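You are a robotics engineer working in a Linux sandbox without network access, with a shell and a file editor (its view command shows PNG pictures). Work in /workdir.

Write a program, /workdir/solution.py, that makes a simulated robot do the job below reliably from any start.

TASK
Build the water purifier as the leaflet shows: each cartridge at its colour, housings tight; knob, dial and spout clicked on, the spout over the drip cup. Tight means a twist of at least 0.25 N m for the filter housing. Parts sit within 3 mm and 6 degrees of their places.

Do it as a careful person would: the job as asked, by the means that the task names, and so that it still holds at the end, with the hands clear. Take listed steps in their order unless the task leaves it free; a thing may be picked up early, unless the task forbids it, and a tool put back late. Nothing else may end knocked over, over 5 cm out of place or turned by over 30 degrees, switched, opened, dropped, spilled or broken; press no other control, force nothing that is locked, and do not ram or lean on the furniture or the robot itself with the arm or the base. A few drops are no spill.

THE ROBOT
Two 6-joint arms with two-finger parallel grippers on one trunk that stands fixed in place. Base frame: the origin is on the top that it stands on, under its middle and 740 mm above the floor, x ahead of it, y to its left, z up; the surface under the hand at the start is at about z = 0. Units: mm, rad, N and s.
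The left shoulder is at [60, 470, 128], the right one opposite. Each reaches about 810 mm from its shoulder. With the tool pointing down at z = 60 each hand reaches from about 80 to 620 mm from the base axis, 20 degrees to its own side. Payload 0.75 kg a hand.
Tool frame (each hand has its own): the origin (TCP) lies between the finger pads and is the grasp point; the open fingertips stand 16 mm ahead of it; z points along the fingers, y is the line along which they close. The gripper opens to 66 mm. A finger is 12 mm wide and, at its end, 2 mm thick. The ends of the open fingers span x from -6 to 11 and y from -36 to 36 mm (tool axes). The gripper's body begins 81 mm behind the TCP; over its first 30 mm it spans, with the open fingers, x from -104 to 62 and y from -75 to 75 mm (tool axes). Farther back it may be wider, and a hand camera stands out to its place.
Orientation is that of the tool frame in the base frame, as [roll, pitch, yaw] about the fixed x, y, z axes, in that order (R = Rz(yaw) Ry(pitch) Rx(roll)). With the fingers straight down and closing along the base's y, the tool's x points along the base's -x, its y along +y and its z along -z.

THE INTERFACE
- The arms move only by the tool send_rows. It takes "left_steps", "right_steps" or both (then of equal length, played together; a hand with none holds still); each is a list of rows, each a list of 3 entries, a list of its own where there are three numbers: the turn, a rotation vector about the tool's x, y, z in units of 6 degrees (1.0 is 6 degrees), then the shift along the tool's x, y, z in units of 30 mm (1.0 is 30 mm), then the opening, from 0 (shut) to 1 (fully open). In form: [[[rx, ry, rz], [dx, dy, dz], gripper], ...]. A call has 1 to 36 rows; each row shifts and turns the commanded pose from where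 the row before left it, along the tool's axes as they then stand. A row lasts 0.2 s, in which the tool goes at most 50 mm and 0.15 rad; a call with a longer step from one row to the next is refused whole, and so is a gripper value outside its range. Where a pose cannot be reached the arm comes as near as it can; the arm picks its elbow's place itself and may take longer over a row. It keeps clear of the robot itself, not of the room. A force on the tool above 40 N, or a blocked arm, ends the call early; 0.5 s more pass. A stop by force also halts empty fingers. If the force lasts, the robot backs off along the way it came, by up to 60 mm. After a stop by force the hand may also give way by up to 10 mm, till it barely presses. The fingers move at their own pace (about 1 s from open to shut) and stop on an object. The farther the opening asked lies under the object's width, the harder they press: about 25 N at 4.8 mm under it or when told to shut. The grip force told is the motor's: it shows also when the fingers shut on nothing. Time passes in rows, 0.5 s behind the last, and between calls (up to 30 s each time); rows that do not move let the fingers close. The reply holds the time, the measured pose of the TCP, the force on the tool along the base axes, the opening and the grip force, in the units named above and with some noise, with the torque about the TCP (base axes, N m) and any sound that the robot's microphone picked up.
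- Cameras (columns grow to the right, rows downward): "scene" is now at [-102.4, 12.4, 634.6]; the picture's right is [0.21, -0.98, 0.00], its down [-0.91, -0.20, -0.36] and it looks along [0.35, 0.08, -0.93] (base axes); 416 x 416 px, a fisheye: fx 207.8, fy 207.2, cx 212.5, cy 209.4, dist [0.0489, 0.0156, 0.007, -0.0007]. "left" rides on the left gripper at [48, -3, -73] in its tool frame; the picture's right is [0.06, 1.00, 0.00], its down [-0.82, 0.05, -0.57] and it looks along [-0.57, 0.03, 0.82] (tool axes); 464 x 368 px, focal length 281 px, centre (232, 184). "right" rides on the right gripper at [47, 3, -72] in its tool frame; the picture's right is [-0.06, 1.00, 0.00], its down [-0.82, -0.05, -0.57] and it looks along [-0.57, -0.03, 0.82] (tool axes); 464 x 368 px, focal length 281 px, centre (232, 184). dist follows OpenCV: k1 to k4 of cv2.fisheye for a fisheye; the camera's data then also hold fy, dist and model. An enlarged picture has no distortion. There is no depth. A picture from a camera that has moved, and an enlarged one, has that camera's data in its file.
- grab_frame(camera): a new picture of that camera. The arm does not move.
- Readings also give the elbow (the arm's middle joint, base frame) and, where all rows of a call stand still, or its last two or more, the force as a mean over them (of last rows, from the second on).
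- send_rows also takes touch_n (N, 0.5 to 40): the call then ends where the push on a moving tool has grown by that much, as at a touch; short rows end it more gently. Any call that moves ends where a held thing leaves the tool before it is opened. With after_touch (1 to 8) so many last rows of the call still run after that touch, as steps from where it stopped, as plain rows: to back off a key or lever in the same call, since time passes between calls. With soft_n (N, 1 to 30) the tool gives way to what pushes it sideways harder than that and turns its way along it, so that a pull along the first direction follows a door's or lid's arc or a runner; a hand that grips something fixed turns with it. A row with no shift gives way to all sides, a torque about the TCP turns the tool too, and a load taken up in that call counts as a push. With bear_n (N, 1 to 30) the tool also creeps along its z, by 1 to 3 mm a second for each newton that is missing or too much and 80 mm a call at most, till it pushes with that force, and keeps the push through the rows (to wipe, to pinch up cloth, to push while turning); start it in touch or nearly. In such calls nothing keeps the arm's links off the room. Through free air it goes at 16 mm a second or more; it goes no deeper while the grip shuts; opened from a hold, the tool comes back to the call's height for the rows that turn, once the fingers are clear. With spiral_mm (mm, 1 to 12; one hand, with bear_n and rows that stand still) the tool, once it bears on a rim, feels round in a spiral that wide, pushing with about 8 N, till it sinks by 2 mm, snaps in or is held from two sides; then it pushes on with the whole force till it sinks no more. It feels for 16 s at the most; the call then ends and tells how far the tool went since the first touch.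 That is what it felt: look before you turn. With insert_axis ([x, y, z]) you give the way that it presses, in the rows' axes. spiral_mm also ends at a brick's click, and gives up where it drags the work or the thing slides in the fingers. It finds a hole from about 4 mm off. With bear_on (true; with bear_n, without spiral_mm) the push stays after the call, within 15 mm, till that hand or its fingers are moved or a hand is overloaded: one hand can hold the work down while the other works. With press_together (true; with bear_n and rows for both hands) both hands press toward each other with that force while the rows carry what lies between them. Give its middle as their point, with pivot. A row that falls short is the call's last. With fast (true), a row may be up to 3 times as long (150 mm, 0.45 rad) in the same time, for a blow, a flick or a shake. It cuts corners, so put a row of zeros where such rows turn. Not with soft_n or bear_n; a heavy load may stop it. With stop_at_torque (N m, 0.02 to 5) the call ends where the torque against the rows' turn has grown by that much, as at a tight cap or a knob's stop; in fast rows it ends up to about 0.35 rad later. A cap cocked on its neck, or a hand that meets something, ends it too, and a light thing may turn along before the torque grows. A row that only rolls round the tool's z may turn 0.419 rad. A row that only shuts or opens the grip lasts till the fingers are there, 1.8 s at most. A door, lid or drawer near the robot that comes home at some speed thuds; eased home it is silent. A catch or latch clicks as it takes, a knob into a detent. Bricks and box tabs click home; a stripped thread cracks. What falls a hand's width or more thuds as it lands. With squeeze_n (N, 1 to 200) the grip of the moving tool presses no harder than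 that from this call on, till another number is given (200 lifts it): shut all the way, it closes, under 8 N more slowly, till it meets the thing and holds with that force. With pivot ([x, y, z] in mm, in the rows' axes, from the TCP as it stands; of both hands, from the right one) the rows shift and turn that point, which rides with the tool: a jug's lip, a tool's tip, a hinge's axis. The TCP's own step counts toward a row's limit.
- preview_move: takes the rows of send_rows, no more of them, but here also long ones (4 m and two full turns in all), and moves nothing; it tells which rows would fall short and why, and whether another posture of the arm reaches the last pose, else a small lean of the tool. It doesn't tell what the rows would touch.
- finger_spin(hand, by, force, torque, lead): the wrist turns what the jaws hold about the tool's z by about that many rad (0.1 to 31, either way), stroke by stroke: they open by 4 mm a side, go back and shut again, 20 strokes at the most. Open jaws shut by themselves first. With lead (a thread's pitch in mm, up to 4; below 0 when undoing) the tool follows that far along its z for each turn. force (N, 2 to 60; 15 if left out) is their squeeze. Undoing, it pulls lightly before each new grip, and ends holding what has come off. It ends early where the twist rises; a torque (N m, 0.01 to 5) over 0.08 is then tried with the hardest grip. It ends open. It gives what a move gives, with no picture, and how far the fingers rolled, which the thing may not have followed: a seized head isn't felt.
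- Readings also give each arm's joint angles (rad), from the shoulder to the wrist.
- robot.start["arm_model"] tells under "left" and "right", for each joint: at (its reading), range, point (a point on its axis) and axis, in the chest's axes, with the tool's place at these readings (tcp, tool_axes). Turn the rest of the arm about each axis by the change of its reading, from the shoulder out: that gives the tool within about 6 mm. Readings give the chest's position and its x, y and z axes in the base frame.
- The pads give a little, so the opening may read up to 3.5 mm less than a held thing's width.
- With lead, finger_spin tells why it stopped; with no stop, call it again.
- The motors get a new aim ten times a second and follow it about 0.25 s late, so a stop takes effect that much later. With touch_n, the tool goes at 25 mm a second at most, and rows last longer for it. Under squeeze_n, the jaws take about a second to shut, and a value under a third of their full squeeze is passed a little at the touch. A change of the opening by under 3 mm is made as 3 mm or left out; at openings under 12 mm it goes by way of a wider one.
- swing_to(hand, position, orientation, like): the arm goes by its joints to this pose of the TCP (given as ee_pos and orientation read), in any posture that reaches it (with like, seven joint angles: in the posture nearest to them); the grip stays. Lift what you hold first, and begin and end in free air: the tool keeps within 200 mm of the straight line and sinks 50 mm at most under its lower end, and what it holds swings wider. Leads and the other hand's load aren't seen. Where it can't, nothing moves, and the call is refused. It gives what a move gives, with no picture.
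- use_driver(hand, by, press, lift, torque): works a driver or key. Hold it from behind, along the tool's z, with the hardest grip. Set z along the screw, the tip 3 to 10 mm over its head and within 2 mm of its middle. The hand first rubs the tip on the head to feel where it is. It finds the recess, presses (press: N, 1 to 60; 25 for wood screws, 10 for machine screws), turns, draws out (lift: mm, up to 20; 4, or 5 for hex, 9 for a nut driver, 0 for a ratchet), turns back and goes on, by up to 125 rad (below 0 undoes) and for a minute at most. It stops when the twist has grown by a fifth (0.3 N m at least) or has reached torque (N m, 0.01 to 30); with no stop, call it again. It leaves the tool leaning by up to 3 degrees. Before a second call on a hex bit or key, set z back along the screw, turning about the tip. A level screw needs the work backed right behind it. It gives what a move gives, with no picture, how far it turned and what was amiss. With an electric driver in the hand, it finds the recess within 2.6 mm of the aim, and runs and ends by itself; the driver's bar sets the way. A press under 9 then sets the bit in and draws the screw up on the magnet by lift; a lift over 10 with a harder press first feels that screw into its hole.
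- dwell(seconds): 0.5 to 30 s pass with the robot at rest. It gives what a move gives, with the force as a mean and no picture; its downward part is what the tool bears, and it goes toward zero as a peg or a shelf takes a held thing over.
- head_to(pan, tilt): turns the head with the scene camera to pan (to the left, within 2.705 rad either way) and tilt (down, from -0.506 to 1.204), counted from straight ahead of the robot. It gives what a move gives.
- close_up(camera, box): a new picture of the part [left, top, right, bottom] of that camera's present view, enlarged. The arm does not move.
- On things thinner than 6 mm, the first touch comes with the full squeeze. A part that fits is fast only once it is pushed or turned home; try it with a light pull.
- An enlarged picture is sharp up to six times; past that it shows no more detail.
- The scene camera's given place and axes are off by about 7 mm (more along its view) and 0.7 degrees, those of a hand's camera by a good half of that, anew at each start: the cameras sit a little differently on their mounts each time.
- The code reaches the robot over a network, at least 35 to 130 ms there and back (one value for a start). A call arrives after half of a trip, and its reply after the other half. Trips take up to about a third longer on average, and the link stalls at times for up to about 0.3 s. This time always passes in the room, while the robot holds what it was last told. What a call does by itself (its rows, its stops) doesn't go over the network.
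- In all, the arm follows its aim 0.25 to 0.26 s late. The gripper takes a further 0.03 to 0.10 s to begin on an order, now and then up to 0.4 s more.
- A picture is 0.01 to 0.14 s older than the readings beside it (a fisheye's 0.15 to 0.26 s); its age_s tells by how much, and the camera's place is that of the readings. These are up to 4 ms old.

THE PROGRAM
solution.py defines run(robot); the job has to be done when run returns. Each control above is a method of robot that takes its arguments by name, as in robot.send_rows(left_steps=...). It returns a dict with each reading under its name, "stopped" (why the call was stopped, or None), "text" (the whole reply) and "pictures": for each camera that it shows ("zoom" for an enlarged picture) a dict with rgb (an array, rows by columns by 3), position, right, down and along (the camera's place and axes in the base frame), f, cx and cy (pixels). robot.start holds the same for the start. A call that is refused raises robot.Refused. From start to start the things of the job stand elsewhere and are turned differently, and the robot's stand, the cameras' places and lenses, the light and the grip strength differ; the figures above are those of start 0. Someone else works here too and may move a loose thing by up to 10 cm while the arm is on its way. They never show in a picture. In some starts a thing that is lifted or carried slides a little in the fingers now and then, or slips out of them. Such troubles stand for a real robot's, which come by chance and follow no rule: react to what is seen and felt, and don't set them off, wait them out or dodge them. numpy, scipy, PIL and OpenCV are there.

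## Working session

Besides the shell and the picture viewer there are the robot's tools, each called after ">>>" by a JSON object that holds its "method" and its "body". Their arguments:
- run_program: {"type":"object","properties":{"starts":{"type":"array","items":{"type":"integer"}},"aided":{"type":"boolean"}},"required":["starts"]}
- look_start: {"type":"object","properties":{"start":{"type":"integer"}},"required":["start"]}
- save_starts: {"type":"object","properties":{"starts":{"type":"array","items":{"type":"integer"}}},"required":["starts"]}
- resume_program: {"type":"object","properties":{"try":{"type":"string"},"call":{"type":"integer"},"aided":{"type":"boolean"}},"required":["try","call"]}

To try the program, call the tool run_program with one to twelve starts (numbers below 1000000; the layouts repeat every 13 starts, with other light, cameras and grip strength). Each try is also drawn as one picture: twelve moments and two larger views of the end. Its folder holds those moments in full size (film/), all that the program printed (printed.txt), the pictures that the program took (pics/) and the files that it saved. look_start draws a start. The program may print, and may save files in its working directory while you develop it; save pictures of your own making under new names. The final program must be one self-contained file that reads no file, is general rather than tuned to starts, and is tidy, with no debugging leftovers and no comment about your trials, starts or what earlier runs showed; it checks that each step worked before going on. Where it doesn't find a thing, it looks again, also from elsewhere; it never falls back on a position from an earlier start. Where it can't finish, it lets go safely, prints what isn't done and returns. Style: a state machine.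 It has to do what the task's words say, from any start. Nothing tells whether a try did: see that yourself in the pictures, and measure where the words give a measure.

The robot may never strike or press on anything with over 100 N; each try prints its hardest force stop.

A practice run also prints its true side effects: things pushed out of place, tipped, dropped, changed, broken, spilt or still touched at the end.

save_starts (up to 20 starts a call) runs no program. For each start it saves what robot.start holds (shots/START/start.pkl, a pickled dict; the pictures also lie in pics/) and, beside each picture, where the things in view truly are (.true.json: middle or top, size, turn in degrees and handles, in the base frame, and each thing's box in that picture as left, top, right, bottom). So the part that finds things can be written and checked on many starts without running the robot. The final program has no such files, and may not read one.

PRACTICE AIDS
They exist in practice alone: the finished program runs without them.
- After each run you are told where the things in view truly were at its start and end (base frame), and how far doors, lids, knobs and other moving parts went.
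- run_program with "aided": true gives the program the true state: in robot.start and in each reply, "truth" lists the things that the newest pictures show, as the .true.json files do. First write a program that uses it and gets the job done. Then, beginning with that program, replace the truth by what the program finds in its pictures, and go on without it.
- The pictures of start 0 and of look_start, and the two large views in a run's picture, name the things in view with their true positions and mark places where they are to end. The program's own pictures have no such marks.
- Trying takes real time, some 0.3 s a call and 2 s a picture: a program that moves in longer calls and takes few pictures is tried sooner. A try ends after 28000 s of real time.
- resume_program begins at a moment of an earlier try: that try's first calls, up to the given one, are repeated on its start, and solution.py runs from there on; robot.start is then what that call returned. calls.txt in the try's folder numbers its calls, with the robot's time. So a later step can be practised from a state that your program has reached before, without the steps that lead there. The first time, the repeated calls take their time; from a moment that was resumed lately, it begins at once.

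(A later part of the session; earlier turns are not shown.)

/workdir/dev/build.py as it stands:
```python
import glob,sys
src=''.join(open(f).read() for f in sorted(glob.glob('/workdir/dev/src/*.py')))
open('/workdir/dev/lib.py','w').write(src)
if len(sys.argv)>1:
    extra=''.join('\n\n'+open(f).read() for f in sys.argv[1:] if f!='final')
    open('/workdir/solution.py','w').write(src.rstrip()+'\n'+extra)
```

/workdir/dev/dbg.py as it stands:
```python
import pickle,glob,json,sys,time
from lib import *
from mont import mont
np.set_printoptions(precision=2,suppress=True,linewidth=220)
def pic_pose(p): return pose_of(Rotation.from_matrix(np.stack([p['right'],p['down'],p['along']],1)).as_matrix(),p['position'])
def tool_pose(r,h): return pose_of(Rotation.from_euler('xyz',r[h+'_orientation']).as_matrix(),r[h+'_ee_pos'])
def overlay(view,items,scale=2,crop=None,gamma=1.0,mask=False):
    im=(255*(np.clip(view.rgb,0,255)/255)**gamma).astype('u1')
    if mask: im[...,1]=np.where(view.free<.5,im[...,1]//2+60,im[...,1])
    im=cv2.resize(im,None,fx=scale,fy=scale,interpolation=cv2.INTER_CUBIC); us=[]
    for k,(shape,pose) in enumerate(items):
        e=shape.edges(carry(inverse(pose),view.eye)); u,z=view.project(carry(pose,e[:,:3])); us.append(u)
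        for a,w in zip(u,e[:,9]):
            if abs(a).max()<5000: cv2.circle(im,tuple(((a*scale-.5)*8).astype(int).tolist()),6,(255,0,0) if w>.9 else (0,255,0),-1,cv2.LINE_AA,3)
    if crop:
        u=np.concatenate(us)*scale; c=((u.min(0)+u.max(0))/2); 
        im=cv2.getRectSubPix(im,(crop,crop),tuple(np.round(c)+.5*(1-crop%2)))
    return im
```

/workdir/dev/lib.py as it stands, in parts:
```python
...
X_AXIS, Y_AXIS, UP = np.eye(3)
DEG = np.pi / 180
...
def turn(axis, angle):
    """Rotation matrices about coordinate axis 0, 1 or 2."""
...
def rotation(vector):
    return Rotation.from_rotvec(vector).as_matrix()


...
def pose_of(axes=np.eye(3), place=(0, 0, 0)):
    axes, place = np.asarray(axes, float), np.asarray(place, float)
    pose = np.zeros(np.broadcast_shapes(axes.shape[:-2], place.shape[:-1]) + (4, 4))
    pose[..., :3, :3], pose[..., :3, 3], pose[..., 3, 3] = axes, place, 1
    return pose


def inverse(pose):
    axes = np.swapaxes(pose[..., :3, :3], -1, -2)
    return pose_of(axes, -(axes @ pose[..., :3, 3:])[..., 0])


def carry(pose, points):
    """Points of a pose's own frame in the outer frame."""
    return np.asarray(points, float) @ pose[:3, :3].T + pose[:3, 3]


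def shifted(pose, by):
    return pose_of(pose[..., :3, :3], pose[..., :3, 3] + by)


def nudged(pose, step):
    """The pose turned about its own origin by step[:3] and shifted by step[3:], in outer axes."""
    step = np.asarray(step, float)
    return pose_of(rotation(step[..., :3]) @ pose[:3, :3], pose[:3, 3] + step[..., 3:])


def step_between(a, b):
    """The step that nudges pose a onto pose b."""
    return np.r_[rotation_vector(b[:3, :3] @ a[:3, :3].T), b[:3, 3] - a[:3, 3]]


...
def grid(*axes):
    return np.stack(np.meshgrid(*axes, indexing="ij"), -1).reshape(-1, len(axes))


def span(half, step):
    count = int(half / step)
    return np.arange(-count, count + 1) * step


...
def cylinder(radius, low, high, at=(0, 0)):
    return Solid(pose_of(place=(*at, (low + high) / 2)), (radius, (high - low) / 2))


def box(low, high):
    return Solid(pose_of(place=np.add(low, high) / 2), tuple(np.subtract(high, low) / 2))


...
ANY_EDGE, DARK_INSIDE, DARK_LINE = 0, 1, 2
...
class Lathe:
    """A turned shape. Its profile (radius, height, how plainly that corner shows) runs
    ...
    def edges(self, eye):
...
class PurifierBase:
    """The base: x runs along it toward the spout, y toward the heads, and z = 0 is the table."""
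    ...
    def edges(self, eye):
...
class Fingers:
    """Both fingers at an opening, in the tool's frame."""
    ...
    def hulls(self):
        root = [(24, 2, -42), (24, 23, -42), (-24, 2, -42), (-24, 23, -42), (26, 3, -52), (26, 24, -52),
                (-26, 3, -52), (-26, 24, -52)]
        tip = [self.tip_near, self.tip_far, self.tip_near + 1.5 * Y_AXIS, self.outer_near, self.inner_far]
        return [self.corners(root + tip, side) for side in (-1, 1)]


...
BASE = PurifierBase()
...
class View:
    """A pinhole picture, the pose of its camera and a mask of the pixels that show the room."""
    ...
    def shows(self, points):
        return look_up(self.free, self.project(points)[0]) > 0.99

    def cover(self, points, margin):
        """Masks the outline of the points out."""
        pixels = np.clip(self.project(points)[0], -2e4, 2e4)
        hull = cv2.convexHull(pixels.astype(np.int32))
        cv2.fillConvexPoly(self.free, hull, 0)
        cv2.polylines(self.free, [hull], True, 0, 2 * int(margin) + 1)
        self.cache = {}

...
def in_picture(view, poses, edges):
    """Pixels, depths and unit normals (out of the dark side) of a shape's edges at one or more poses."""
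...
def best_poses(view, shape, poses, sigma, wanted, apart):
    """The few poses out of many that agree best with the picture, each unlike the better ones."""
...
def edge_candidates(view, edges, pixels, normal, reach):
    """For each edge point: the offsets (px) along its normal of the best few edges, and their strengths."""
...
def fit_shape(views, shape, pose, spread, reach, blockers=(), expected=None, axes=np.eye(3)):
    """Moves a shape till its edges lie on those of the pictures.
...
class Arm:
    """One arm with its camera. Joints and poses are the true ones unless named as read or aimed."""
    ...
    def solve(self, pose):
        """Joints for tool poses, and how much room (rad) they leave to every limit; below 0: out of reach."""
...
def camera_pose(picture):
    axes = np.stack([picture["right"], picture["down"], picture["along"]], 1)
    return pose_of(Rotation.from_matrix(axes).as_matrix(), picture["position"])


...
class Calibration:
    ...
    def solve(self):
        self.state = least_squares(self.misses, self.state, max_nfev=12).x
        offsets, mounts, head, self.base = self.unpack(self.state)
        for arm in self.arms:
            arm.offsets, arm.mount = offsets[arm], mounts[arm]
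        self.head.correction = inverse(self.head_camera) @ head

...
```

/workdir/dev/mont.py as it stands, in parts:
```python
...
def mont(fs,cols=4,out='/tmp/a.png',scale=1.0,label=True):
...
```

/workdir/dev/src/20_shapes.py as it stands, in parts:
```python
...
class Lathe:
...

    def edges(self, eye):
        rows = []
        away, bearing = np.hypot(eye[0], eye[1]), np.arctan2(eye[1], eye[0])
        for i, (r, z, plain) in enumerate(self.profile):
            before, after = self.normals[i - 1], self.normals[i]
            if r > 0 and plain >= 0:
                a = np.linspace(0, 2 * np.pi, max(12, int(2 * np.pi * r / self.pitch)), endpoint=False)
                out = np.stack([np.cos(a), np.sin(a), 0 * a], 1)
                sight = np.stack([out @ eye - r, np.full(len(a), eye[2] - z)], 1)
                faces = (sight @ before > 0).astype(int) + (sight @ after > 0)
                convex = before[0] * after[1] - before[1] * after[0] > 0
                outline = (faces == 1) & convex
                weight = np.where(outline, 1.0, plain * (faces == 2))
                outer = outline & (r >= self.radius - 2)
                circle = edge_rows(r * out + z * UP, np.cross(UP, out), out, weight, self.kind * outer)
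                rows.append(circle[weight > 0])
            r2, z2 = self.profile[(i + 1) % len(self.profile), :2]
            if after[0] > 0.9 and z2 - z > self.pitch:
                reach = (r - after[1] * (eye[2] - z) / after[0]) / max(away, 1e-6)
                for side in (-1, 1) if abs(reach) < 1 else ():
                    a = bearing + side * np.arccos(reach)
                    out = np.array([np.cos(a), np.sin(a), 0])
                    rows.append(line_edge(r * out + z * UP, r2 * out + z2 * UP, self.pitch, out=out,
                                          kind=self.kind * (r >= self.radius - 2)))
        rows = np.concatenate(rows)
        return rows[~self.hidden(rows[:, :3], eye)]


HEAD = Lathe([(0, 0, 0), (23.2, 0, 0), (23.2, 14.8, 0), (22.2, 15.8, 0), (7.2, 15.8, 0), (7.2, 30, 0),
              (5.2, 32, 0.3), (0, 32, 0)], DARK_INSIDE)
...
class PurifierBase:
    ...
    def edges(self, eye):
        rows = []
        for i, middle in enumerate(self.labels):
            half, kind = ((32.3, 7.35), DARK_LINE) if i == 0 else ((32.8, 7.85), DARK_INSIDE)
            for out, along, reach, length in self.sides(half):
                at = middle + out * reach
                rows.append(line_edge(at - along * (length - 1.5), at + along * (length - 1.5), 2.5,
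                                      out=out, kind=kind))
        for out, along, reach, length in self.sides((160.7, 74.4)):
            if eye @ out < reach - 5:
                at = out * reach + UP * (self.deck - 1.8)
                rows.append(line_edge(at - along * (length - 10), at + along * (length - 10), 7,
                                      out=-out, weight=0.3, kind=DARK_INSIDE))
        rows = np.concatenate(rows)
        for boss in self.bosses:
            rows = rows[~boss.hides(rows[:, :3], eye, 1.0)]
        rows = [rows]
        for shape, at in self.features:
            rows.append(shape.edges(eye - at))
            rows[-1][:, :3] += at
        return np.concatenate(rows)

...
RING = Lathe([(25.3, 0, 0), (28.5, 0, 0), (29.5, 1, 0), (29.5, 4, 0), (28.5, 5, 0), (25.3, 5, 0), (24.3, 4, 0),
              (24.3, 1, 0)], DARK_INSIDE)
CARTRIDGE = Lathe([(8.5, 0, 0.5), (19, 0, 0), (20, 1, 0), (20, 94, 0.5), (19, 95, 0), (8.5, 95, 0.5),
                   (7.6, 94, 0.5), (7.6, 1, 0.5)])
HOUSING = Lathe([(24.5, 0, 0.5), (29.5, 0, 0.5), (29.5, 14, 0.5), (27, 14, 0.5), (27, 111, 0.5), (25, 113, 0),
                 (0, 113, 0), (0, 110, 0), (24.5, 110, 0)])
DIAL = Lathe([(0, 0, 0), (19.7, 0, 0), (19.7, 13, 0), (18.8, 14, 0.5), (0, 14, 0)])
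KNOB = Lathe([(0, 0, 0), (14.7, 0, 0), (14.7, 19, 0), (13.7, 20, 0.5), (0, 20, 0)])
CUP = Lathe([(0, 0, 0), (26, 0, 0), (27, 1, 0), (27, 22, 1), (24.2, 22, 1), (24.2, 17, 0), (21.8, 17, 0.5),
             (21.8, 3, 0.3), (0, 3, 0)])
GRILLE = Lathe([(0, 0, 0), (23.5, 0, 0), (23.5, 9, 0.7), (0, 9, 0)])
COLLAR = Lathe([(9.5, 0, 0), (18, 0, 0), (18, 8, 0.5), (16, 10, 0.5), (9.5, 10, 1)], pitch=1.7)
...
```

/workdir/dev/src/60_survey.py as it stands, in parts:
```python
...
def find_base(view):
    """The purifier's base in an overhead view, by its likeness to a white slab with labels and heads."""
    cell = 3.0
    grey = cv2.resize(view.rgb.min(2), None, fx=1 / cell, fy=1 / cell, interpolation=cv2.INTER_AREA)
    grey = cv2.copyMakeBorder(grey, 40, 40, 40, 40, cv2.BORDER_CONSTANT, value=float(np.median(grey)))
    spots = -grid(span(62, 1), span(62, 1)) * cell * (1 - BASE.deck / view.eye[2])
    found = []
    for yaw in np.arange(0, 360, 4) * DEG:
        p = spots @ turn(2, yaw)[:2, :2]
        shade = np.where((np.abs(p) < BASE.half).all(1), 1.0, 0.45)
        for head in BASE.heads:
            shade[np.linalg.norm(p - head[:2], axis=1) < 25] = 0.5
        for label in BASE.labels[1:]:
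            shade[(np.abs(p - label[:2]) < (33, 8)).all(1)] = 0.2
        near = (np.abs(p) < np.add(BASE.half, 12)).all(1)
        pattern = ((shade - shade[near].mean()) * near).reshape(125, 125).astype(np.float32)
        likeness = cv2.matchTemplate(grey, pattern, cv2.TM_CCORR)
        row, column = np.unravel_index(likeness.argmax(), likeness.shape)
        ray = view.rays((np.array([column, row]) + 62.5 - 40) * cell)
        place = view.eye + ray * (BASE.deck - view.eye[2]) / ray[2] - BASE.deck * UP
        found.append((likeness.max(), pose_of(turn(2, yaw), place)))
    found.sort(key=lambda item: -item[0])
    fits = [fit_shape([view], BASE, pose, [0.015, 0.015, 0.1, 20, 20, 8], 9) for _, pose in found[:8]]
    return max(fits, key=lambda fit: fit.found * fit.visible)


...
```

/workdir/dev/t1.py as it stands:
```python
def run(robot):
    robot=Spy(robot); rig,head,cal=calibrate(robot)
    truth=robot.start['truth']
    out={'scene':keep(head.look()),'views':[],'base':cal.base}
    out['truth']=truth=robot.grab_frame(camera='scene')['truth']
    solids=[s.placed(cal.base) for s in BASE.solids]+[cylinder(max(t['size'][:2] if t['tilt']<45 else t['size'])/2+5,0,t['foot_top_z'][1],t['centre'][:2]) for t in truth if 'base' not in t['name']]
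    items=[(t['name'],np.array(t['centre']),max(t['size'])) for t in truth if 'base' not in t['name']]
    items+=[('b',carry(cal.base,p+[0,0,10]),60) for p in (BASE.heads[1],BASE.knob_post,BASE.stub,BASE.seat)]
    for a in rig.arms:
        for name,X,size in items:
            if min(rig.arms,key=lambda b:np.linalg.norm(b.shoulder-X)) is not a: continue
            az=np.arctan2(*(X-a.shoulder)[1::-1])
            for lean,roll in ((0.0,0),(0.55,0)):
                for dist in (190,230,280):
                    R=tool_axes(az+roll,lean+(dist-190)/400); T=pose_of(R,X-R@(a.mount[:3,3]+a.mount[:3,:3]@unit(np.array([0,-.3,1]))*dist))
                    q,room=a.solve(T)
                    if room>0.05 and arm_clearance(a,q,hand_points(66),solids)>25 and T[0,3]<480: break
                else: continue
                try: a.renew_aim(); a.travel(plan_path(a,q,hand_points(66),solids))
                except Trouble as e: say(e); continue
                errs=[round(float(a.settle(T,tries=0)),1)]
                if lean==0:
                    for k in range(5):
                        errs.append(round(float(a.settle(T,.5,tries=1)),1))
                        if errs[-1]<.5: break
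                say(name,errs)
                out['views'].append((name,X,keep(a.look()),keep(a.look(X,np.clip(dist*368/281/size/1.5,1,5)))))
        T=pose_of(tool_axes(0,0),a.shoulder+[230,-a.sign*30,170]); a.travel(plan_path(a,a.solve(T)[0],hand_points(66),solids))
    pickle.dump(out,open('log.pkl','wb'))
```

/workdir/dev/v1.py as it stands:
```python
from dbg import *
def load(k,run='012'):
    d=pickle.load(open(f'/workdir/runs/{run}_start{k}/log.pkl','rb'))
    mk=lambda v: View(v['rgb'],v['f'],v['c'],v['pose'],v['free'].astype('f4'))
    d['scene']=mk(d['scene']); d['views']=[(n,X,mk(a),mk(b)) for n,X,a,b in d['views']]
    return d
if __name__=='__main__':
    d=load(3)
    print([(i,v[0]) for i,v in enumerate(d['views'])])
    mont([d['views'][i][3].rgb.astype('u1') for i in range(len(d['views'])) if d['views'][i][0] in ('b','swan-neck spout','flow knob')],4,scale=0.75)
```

View /tmp/a.png

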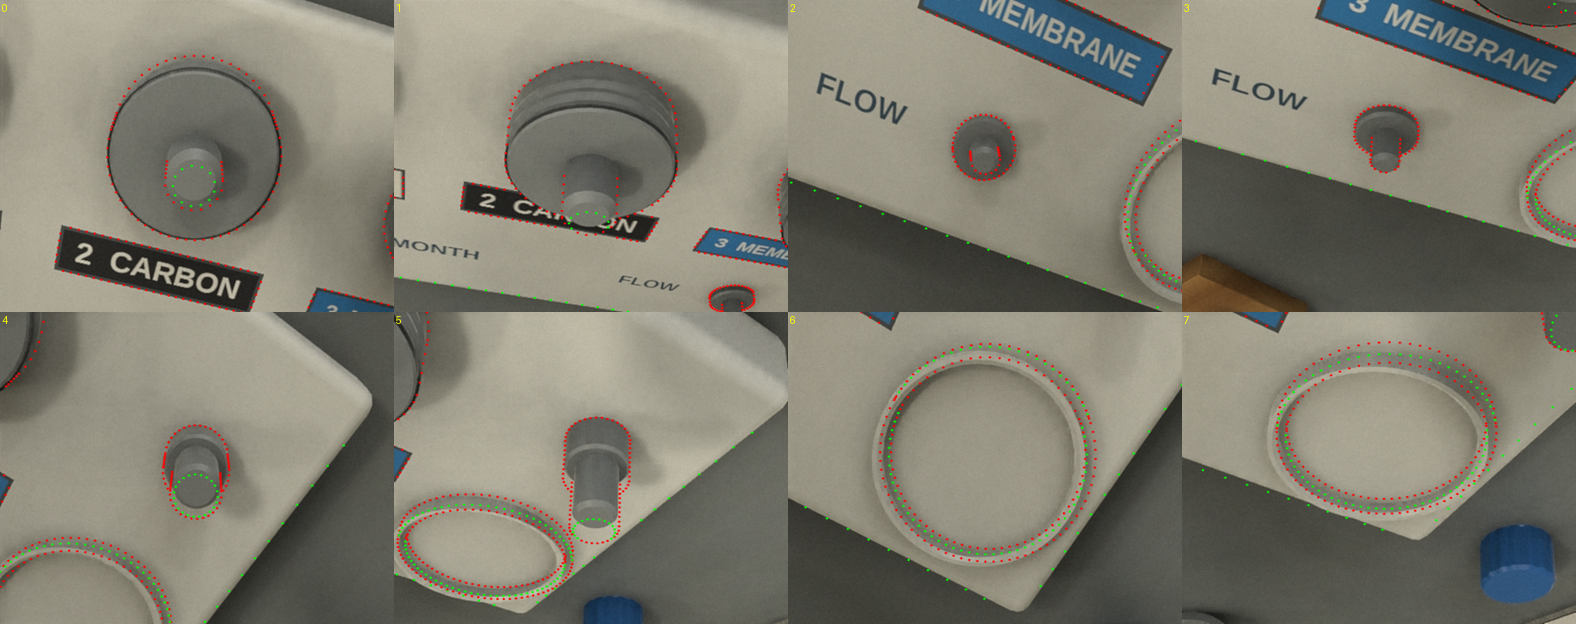

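```bash
cd /workdir/dev; cat > refine.py <<'EOF'
from v1 import *
from scipy.spatial import cKDTree
def refine(make,params,groups,reaches=(3,2,1.2,.8,.5,.4,.4),fixed=(),pose_sd=(.05,.05,.05,8,8,8),sd=2.0):
    """groups: list of [views, pose]"""
    names=[k for k in params if k not in fixed]; p0=dict(params); params=dict(params); n=len(names); exp=[g[1] for g in groups]
    for reach in reaches:
        shape=make(params); pert=[make({**params,k:params[k]+.03}) for k in names]
        N=n+6*len(groups); H=np.zeros((N,N)); g=np.zeros(N); fo=[]
        for gi,(views,pose) in enumerate(groups):
            for view in views:
                eye=carry(inverse(pose),view.eye); e=shape.edges(eye); e=e[view.shows(carry(pose,e[:,:3]))]
                if len(e)<5: continue
                px,depth,nrm=in_picture(view,pose,e); sc=view.f/np.median(depth); width=np.clip(reach*sc/2,.8,25)
                pl,st=edge_candidates(view,e,px,nrm,2.5*width)
                bel=st*np.exp(-.5*(pl/width)**2); sure=bel.sum(1)/(bel.sum(1)+.15); miss=(bel*pl).sum(1)/(bel.sum(1)+1e-9)
                pts=carry(pose,e[:,:3]); lean=-((px-view.centre)*nrm).sum(1,keepdims=True)
                slope=np.hstack([nrm*view.f,lean])/depth[:,None]@view.pose[:3,:3].T
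                J=np.zeros((len(e),N)); J[:,n+6*gi:n+6*gi+6]=np.hstack([np.cross(pts-pose[:3,3],slope),slope])
                for i,s in enumerate(pert):
                    e2=s.edges(eye)[:,:3]; dd,j=cKDTree(e2).query(e[:,:3]); d=(e2[j]-e[:,:3])*(dd<.2)[:,None]
                    J[:,i]=((d@pose[:3,:3].T)*slope).sum(1)/.03
                W=J.T*(e[:,9]*sure/max(1,width/2)**2); H+=W@J; g+=W@miss; fo.append(np.mean(np.minimum(bel.max(1)/.5,1)))
            s=slice(n+6*gi,n+6*gi+6); P=np.diag(1/np.square(pose_sd)); H[s,s]+=P; g[s]+=P@step_between(pose,exp[gi])
        H[:n,:n]+=np.eye(n)/sd**2; g[:n]+=np.array([p0[k]-params[k] for k in names])/sd**2
        x=np.linalg.solve(H,g)
        for i,k in enumerate(names): params[k]+=x[i]
        for gi in range(len(groups)): groups[gi][1]=nudged(groups[gi][1],x[n+6*gi:n+6*gi+6])
    err=np.sqrt(np.diag(np.linalg.inv(H)))[:n]
    print('found %.2f'%np.mean(fo),' '.join('%s=%.2f(%.2f)'%(k,params[k],e) for k,e in zip(names,err)))
    return params
EOF
cat > r1.py <<'EOF'
from refine import *
import lib
def make(p):
    g=type('P',(),p)
    b=PurifierBase()
    b.heads=[np.array([x,g.hy,24.]) for x in (-115.,-31.,53.)]
    b.labels=[np.array([x+g.lx,g.ly,24.]) for x in (-115.,-31.,53.)]
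    H=Lathe([(0,0,0),(g.br0,0,0),(g.br,g.bh,0),(g.sr,g.bh,0),(g.sr,g.sh-g.sc,.5),(g.sr2,g.sh,.5),(0,g.sh,0)],DARK_INSIDE)
    P=Lathe([(0,0,0),(g.dr,0,0),(g.dr,g.dh,.5),(g.pr,g.dh,0),(g.pr,g.ph-g.pc,.5),(g.pr2,g.ph,.5),(0,g.ph,0)],DARK_INSIDE,1.5)
    S=Lathe([(0,0,0),(g.t1,0,0),(g.t1,g.th1-g.tc1,.5),(g.t12,g.th1,.5),(g.t2,g.th1,0),(g.t2,g.th2-g.tc2,.5),(g.t22,g.th2,.5),(0,g.th2,0)],DARK_INSIDE,1.5)
    C=Lathe([(g.ci,0,.5),(g.co,0,.5),(g.co,g.ch,.5),(g.ci,g.ch,.5)])
    b.features=[(H,a) for a in b.heads]+[(P,np.array([g.dx,g.dy,24])),(P,np.array([g.kx,g.ky,24])),(S,np.array([g.tx,g.ty,24])),(C,np.array([g.cx,g.cy,24]))]
    return b
p=dict(hy=35,lx=0,ly=-8.4,br0=23.2,br=23.2,bh=15.3,sr=7.2,sh=30,sc=2,sr2=5.2,dr=9,dh=3,pr=4,ph=13,pc=1,pr2=3,t1=9,th1=12,tc1=1,t12=8,t2=6.3,th2=26,tc2=1.5,t22=5,
 ci=28,co=31,ch=5,dx=-115,dy=-43.5,kx=49.2,ky=-43.5,tx=127,ty=35,cx=122,cy=-33)
groups=[]
for k in (3,8,0):
    d=load(k)
    for n,X,w,z in d['views']:
        if n=='b': groups.append([[w,z],fit_shape([w],make(p),d['base'],[.01]*3+[4]*3,4).pose])
p=refine(make,p,groups,fixed=('hy',),pose_sd=(.01,.01,.01,4,4,4))
mont([overlay(g[0][1],[(make(p),g[1])],1) for g in groups[:8]],4,scale=.85)
EOF
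time python3 r1.py
```

```text
found 0.74 lx=-0.06(0.04) ly=-8.02(0.03) br0=22.63(0.02) br=23.49(0.02) bh=14.69(0.06) sr=7.29(0.02) sh=29.89(0.08) sc=2.16(0.09) sr2=5.31(0.04) dr=9.03(0.02) dh=1.86(0.05) pr=4.03(0.03) ph=11.67(0.07) pc=0.04(0.12) pr2=4.01(0.03) t1=8.68(0.03) th1=10.34(0.11) tc1=-0.01(0.14) t12=8.28(0.05) t2=5.99(0.03) th2=24.85(0.10) tc2=0.02(0.16) t22=6.00(0.04) ci=28.10(0.03) co=30.27(0.03) ch=4.58(0.04) dx=-115.10(0.13) dy=-43.03(0.08) kx=48.89(0.06) ky=-43.01(0.04) tx=126.79(0.05) ty=34.93(0.06) cx=121.60(0.05) cy=-33.03(0.06)
real	0m38.584s
user	0m59.796s
sys	0m0.466s
```

View /tmp/a.png

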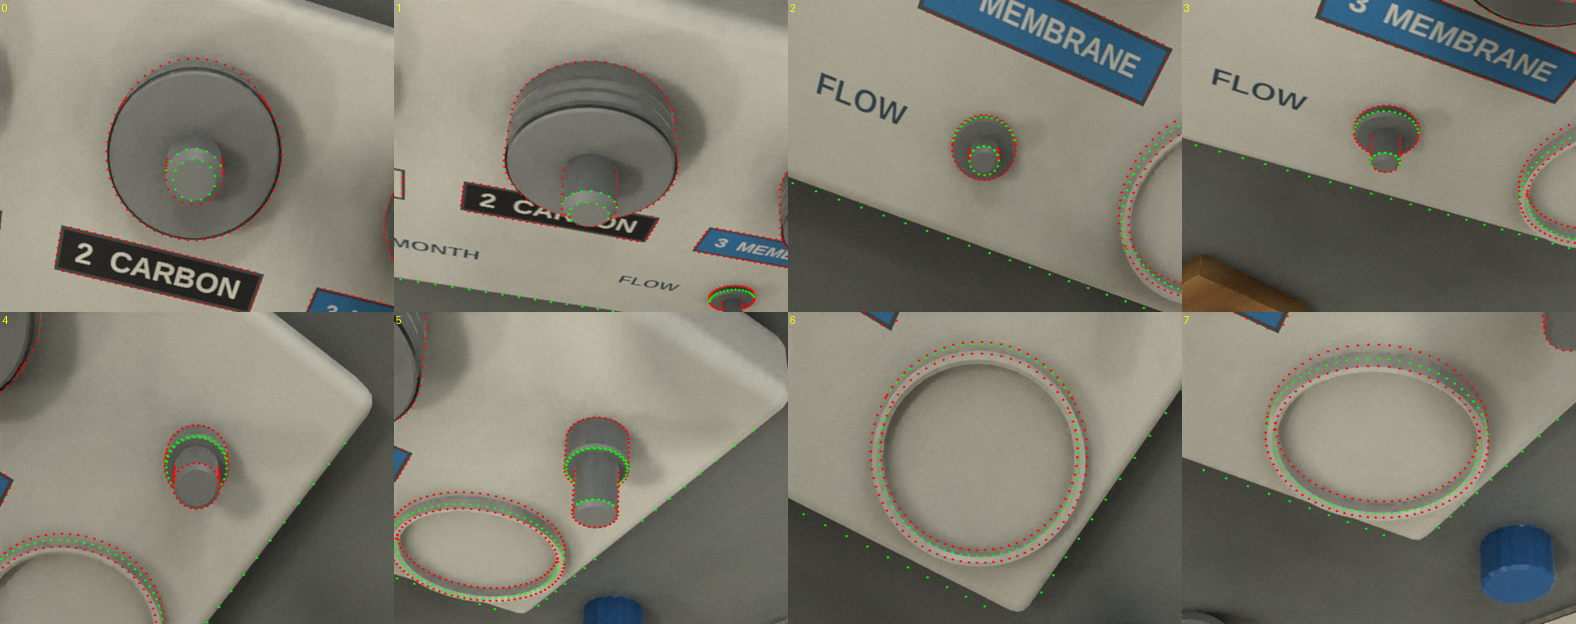

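```bash
cd /workdir/dev; cat > r2.py <<'EOF'
from refine import *
def make(p):
    g=type('P',(),p)
    return Lathe([(g.ci0,0,.5),(g.co,0,.5),(g.co,g.ch,.5),(g.ci,g.ch,.5)],pitch=2)
exec(open('r1.py').read().split('groups=[]')[0].replace('def make','def mk').replace('from refine import *',''))
p.update(ly=-8,br0=22.6,br=23.5,bh=14.7,sr=7.3,dh=2,ph=11.7,pc=.3,pr2=3.9,t1=8.7,th1=10.3,tc1=.2,t12=8.4,t2=6,th2=25,tc2=.3,t22=5.8,dy=-43,ky=-43,kx=49,ch=6,co=30.5)
groups=[]
for k in (3,8,0):
    d=load(k)
    for n,X,w,z in d['views']:
        if n=='b' and abs(carry(inverse(d['base']),X)-BASE.seat)[:2].max()<1:
            f=fit_shape([w],mk(p),d['base'],[.01]*3+[4]*3,4); groups.append([[z],f.pose@pose_of(place=(122,-33,24))]); 
old=[g[1] for g in groups]
q=refine(make,dict(ci=28,ci0=28,co=30.5,ch=6),groups,pose_sd=(.003,.003,.003,1,1,.3),reaches=(1.2,.8,.5,.4,.4))
for g,o in zip(groups,old): print((inverse(o)@g[1])[:3,3])
mont([overlay(g[0][0],[(make(q),g[1])],2,crop=640) for g in groups[:2]],4)
EOF
time python3 r2.py
```

```text
found 0.42 ci=27.75(0.05) ci0=27.66(0.06) co=30.13(0.05) ch=6.31(0.10)
[ 0.05 -0.18  0.25]
[ 0.12  0.05 -0.36]
real	0m1.262s
user	0m1.076s
sys	0m0.340s
```

View /tmp/a.png

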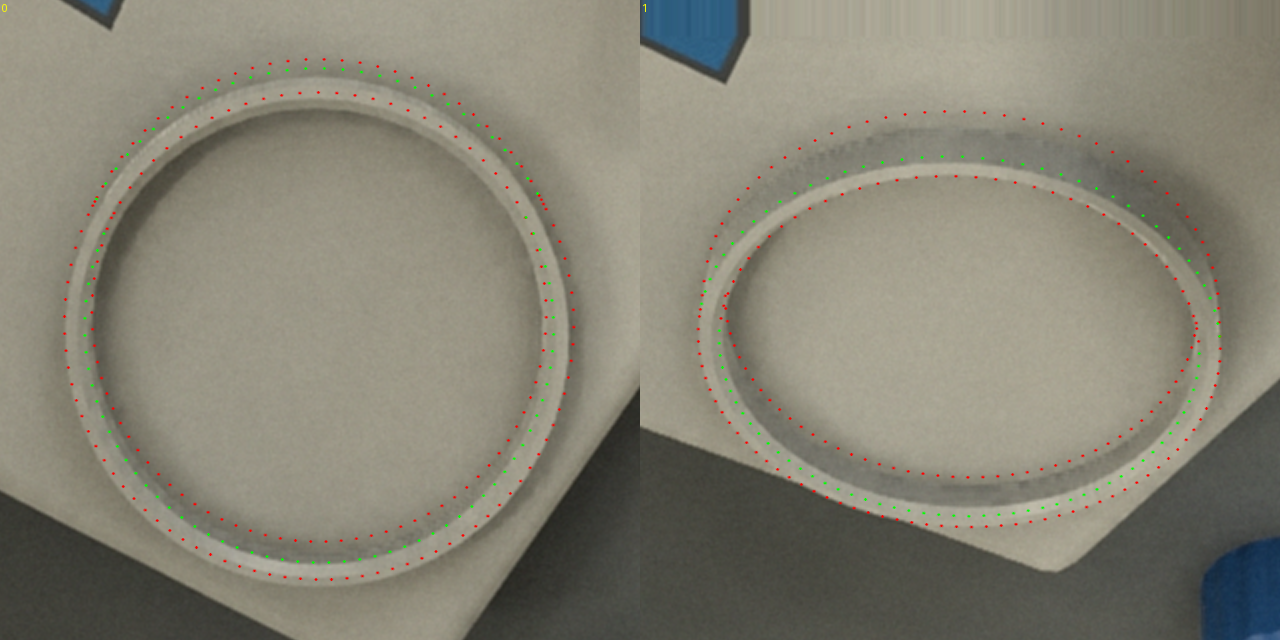

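```bash
cd /workdir/dev; python3 - <<'EOF'
p='src/20_shapes.py'; s=open(p).read()
a=s.index('HEAD = Lathe'); b=s.index('    def edges(self, eye):\n        rows = []\n        for i, middle')
s=s[:a]+'''DECK = 26.0
HEAD = Lathe([(0, 0, 0), (22.6, 0, 0), (23.5, 14.7, 0), (7.3, 14.7, 0), (7.3, 27.8, 0.2), (5.3, 30, 0.3), (0, 30, 0)],
             DARK_INSIDE)
POST = Lathe([(0, 0, 0), (9, 0, 0), (9, 2, 0), (4, 2, 0), (4, 11.8, 0.2), (0, 11.8, 0)], DARK_INSIDE, 1.5)
STUB = Lathe([(0, 0, 0), (8.7, 0, 0), (8.7, 10.3, 0.2), (6, 10.3, 0), (6, 25, 0.2), (0, 25, 0)], DARK_INSIDE, 1.5)
SEAT = Lathe([(27.7, 0, -1), (30, 0, -1), (30, 5, 0.3), (28, 5, 0.3)], pitch=5)


class PurifierBase:
    """The base: x runs along it toward the spout, y toward the heads, and z = 0 is the table."""
    round = False
    half = (162.0, 75.0)
    heads = [np.array([x, 35.0, DECK]) for x in (-115.0, -31.0, 53.0)]
    labels = [np.array([x, -8.0, DECK]) for x in (-115.0, -31.0, 53.0)]
    dial_post = np.array([-115.0, -43.0, DECK])
    knob_post = np.array([49.0, -43.0, DECK])
    stub = np.array([127.0, 35.0, DECK])
    seat = np.array([122.0, -34.0, DECK])

    def __init__(self):
        self.features = [(HEAD, at) for at in self.heads] + [
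            (POST, self.dial_post), (POST, self.knob_post), (STUB, self.stub), (SEAT, self.seat)]
        self.bosses = [cylinder(23.4, DECK, DECK + 15, at[:2]) for at in self.heads]
        self.bosses += [cylinder(7.3, DECK, DECK + 30, at[:2]) for at in self.heads]
        self.bosses += [cylinder(8, DECK, DECK + 25, self.stub[:2])]
        self.bosses += [cylinder(4.5, DECK, DECK + 12, at[:2]) for at in (self.dial_post, self.knob_post)]
        self.solids = [box((-162, -75, 0), (162, 75, DECK)), cylinder(30, 0, DECK + 5, self.seat[:2])] + self.bosses

'''+s[b:]
s=s.replace("UP * (self.deck - 1.8)","UP * (DECK - 1.8)")
open(p,'w').write(s)
p='src/60_survey.py'; s=open(p).read(); s=s.replace('BASE.deck','DECK'); open(p,'w').write(s)
EOF
python3 build.py; cat > r3.py <<'EOF'
from refine import *
SH={'sealing ring':RING,'spout collar':COLLAR,'drip grille':GRILLE,'flow knob':KNOB,'month dial':DIAL,'drip cup':CUP,'filter housing':HOUSING,'sediment cartridge':CARTRIDGE,'carbon cartridge':CARTRIDGE,'membrane cartridge':CARTRIDGE}
def truth_pose(t):
    if t['tilt']>45:
        R=turn(2,t['yaw']*DEG)@turn(0,np.pi/2); return pose_of(R,np.array(t['centre'])-R[:,2]*56.5)
    return pose_of(turn(2,t['yaw']*DEG),[*t['centre'][:2],t['foot_top_z'][0]])
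def part_groups(names,starts=(3,8,0),shape=None):
    out=[]
    for k in starts:
        d=load(k)
        for n,X,w,z in d['views']:
            if n not in names: continue
            t=min(d['truth'],key=lambda t:np.linalg.norm(X-t['centre'])); T=truth_pose(t); sh=shape or SH[n]
            Ts=[T]
            if t['tilt']>45: Ts=[pose_of(R,np.array(t['centre'])-R[:,2]*56.5) for a in range(4) for R in [turn(2,t['yaw']*DEG+a*np.pi/2)@turn(0,91*DEG)]]
            G=np.concatenate([shifted(np.array([T]*len(g)),g) for T in Ts for g in [grid(span(12,1),span(12,1),[0])]])
            f=max([fit_shape([z],sh,P,[.01]*3+[4,4,2],2) for P in best_poses(z,sh,G,3.0,3,2)],key=lambda f:f.found)
            out.append([[z],f.pose,n,f.found,t])
    return out
if __name__=='__main__':
    G=part_groups(sys.argv[1].split(','),tuple(map(int,sys.argv[2].split(','))))
    for g in G: print(g[2],round(g[3],2),carry(g[1],UP*SH[g[2]].height/2)-g[4]['centre'],g[4]['yaw'],np.arctan2(*g[1][1::-1,2])/DEG)
    mont([overlay(g[0][0],[(SH[g[2]],g[1])],1) for g in G][:int(sys.argv[3])],4,scale=.85)
EOF
python3 r3.py "spout collar,drip grille,month dial,drip cup" 0 8
```

```text
spout collar 0.97 [-3.32  5.91 -0.82] -68.0 -175.28417157585525
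spout collar 0.91 [-3.37  5.86 -0.9 ] -68.0 -77.91780563568715
drip grille 0.9 [-5.7   8.67 -6.42] -50.0 -42.966570852622425
drip grille 0.83 [-5.58  6.72 -5.64] -50.0 -14.35291585307159
drip cup 0.66 [ 1.52  4.27 -2.25] 112.0 -130.04935637998463
drip cup 0.71 [1.61 2.82 0.91] 112.0 47.544787837623005
month dial 0.71 [ 2.39  4.46 -0.62] 97.0 37.60848331867533
month dial 0.85 [1.41 2.46 2.52] 97.0 43.82091189510895
```

View /tmp/a.png

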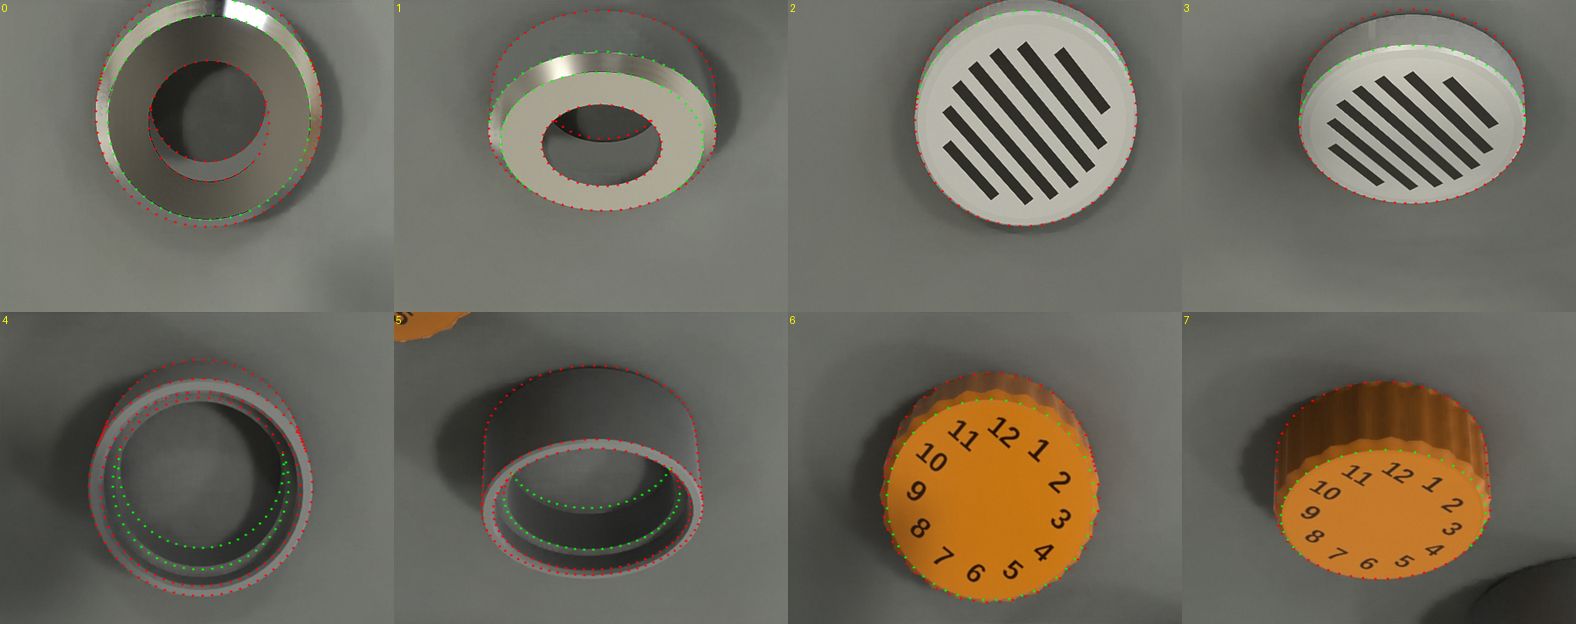

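```bash
cd /workdir/dev; ls ../runs/012_start0/pics | head -40 | tr '\n' ' '; cat ../runs/012_start0/pics/019_left.json; cat > k1.py <<'EOF'
from r3 import *
from PIL import Image
import os
class FakeRig:
    def __init__(s,start): s.reading=start; s.arms=[Arm(s,'left'),Arm(s,'right')]
out={}
for k in (0,3,8):
    st=pickle.load(open(f'/workdir/shots/{k}/start.pkl','rb')); rig=FakeRig(st); d=load(k)
    files=sorted(glob.glob(f'/workdir/runs/012_start{k}/pics/*_left.png')+glob.glob(f'/workdir/runs/012_start{k}/pics/*_right.png'))
    tb=[t for t in d['truth'] if 'base' in t['name']][0]; B=pose_of(turn(2,tb['yaw']*DEG),[*tb['centre'][:2],0])
    S=[]; nv=len(d['views']); files=[f for f in files if not os.path.basename(f).startswith('000')]
    for i,f in enumerate(files):
        arm=rig.arms['right' in f]; j=json.load(open(f[:-4]+'.json')); cam=camera_pose(j); q=arm.solve(cam@inverse(arm.told_mount))[0]
        rgb=np.array(Image.open(f).convert('RGB'))
        if i<2:
            view=View(rgb,j['f'],(j['cx'],j['cy']),arm.mount); F=Fingers(66.)
            G=pose_of(place=grid(span(14,1.5),span(12,1.5),span(18,2)))
            fit=max([fit_shape([view],F,p,[.007]*3+[6]*3,3,expected=np.eye(4)) for p in best_poses(view,F,G,2.,3,3)],key=lambda f:f.found)
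            S.append((arm.side,'fingers',None,view.pose,fit,None)); continue
        vi=i-(len(files)-nv)
        if vi<0:
            view=View(rgb,j['f'],(j['cx'],j['cy']),cam)
            for h in Fingers(66).hulls(): view.cover(carry(cam@inverse(arm.told_mount),h),14)
            turns=grid(span(.16,.015),span(.16,.015),span(.16,.035))@cam[:3,:3].T; about=pose_of(place=view.eye-60*cam[:3,2])
            G=about@pose_of(rotation(turns))@inverse(about)@B
            fit=max([fit_shape([view],BASE,p,[.1]*3+[20]*3,7) for p in best_poses(view,BASE,G,2.,3,6)],key=lambda f:f.found*f.visible)
            S.append((arm.side,'base',q,cam,fit,B))
        else:
            n,X,w,z=d['views'][vi]; assert np.abs(w.rgb-rgb).mean()<1
            if n=='b': S.append((arm.side,'base',q,w.pose,fit_shape([w],BASE,d['base'],[.05]*3+[8]*3,5),B))
            elif n in SH:
                t=min(d['truth'],key=lambda t:np.linalg.norm(X-t['centre']))
                if t['tilt']>45: continue
                T=truth_pose(t); G=shifted(np.array([T]*625),grid(span(12,1),span(12,1),[0]))
                fit=max([fit_shape([z],SH[n],P,[.01]*3+[6,6,6],3) for P in best_poses(z,SH[n],G,3.0,3,2)],key=lambda f:f.found)
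                S.append((arm.side,n,q,z.pose,fit,T))
    out[k]=S; print(k,[(s[1][:6],round(s[4].found,2)) for s in S])
pickle.dump(out,open('/tmp/k1.pkl','wb'))
EOF
time python3 k1.py
```

```text
000_left.json 000_left.png 000_right.json 000_right.png 000_scene.json 000_scene.png 008_scene.json 008_scene.png 009_zoom.json 009_zoom.png 010_zoom.json 010_zoom.png 011_zoom.json 011_zoom.png 012_zoom.json 012_zoom.png 013_zoom.json 013_zoom.png 014_zoom.json 014_zoom.png 015_zoom.json 015_zoom.png 016_zoom.json 016_zoom.png 017_left.json 017_left.png 018_right.json 018_right.png 021_left.json 021_left.png 023_left.json 023_left.png 026_left.json 026_left.png 029_left.json 029_left.png 032_left.json 032_left.png 034_left.json 034_left.png 0 [('finger', np.float64(0.91)), ('finger', np.float64(0.96)), ('base', np.float64(0.89)), ('base', np.float64(0.92)), ('base', np.float64(0.87)), ('base', np.float64(0.88)), ('base', np.float64(0.84)), ('base', np.float64(0.88)), ('base', np.float64(0.87)), ('base', np.float64(0.87)), ('base', np.float64(0.83)), ('base', np.float64(0.85)), ('sealin', np.float64(0.75)), ('sealin', np.float64(0.72)), ('sealin', np.float64(0.73)), ('sealin', np.float64(0.71)), ('sealin', np.float64(0.77)), ('sealin', np.float64(0.69)), ('spout ', np.float64(0.97)), ('spout ', np.float64(0.91)), ('drip g', np.float64(0.92)), ('drip g', np.float64(0.75)), ('base', np.float64(0.89)), ('base', np.float64(0.84)), ('sedime', np.float64(0.95)), ('sedime', np.float64(0.92)), ('carbon', np.float64(0.93)), ('carbon', np.float64(0.94)), ('membra', np.float64(0.91)), ('membra', np.float64(0.93)), ('drip c', np.float64(0.67)), ('drip c', np.float64(0.7)), ('filter', np.float64(0.74)), ('filter', np.float64(0.69)), ('month ', np.float64(0.71)), ('month ', np.float64(0.84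)), ('base', np.float64(0.87))]
3 [('finger', np.float64(0.86)), ('finger', np.float64(0.96)), ('base', np.float64(0.83)), ('base', np.float64(0.85)), ('base', np.float64(0.85)), ('base', np.float64(0.8)), ('base', np.float64(0.86)), ('base', np.float64(0.85)), ('base', np.float64(0.88)), ('base', np.float64(0.87)), ('base', np.float64(0.85)), ('base', np.float64(0.86)), ('sealin', np.float64(0.75)), ('sealin', np.float64(0.75)), ('sealin', np.float64(0.73)), ('sealin', np.float64(0.76)), ('sealin', np.float64(0.74)), ('sealin', np.float64(0.75)), ('spout ', np.float64(0.96)), ('spout ', np.float64(0.82)), ('drip g', np.float64(0.91)), ('drip g', np.float64(0.75)), ('flow k', np.float64(0.73)), ('flow k', np.float64(0.81)), ('base', np.float64(0.86)), ('base', np.float64(0.82)), ('base', np.float64(0.89)), ('base', np.float64(0.84)), ('base', np.float64(0.8)), ('base', np.float64(0.78)), ('base', np.float64(0.85)), ('base', np.float64(0.78)), ('sedime', np.float64(0.95)), ('sedime', np.float64(0.92)), ('carbon', np.float64(0.86)), ('carbon', np.float64(0.9)), ('membra', np.float64(0.94)), ('membra', np.float64(0.95)), ('filter', np.float64(0.63)), ('filter', np.float64(0.65)), ('month ', np.float64(0.68)), ('month ', np.float64(0.78))]
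8 [('finger', np.float64(0.99)), ('finger', np.float64(1.0)), ('base', np.float64(0.83)), ('base', np.float64(0.91)), ('base', np.float64(0.88)), ('base', np.float64(0.85)), ('base', np.float64(0.8)), ('base', np.float64(0.85)), ('base', np.float64(0.84)), ('base', np.float64(0.87)), ('base', np.float64(0.8)), ('base', np.float64(0.81)), ('base', np.float64(0.82)), ('sealin', np.float64(0.79)), ('sealin', np.float64(0.71)), ('sealin', np.float64(0.79)), ('sealin', np.float64(0.71)), ('sealin', np.float64(0.8)), ('spout ', np.float64(0.95)), ('spout ', np.float64(0.9)), ('drip g', np.float64(0.96)), ('drip g', np.float64(0.78)), ('base', np.float64(0.88)), ('base', np.float64(0.82)), ('base', np.float64(0.89)), ('base', np.float64(0.77)), ('sedime', np.float64(0.88)), ('sedime', np.float64(0.88)), ('carbon', np.float64(0.87)), ('carbon', np.float64(0.91)), ('membra', np.float64(0.87)), ('membra', np.float64(0.9)), ('drip c', np.float64(0.67)), ('filter', np.float64(0.57)), ('filter', np.float64(0.65)), ('flow k', np.float64(0.53))]cat: ../runs/012_start0/pics/019_left.json: No such file or directory

real	0m16.096s
user	0m15.618s
sys	0m0.658s
```

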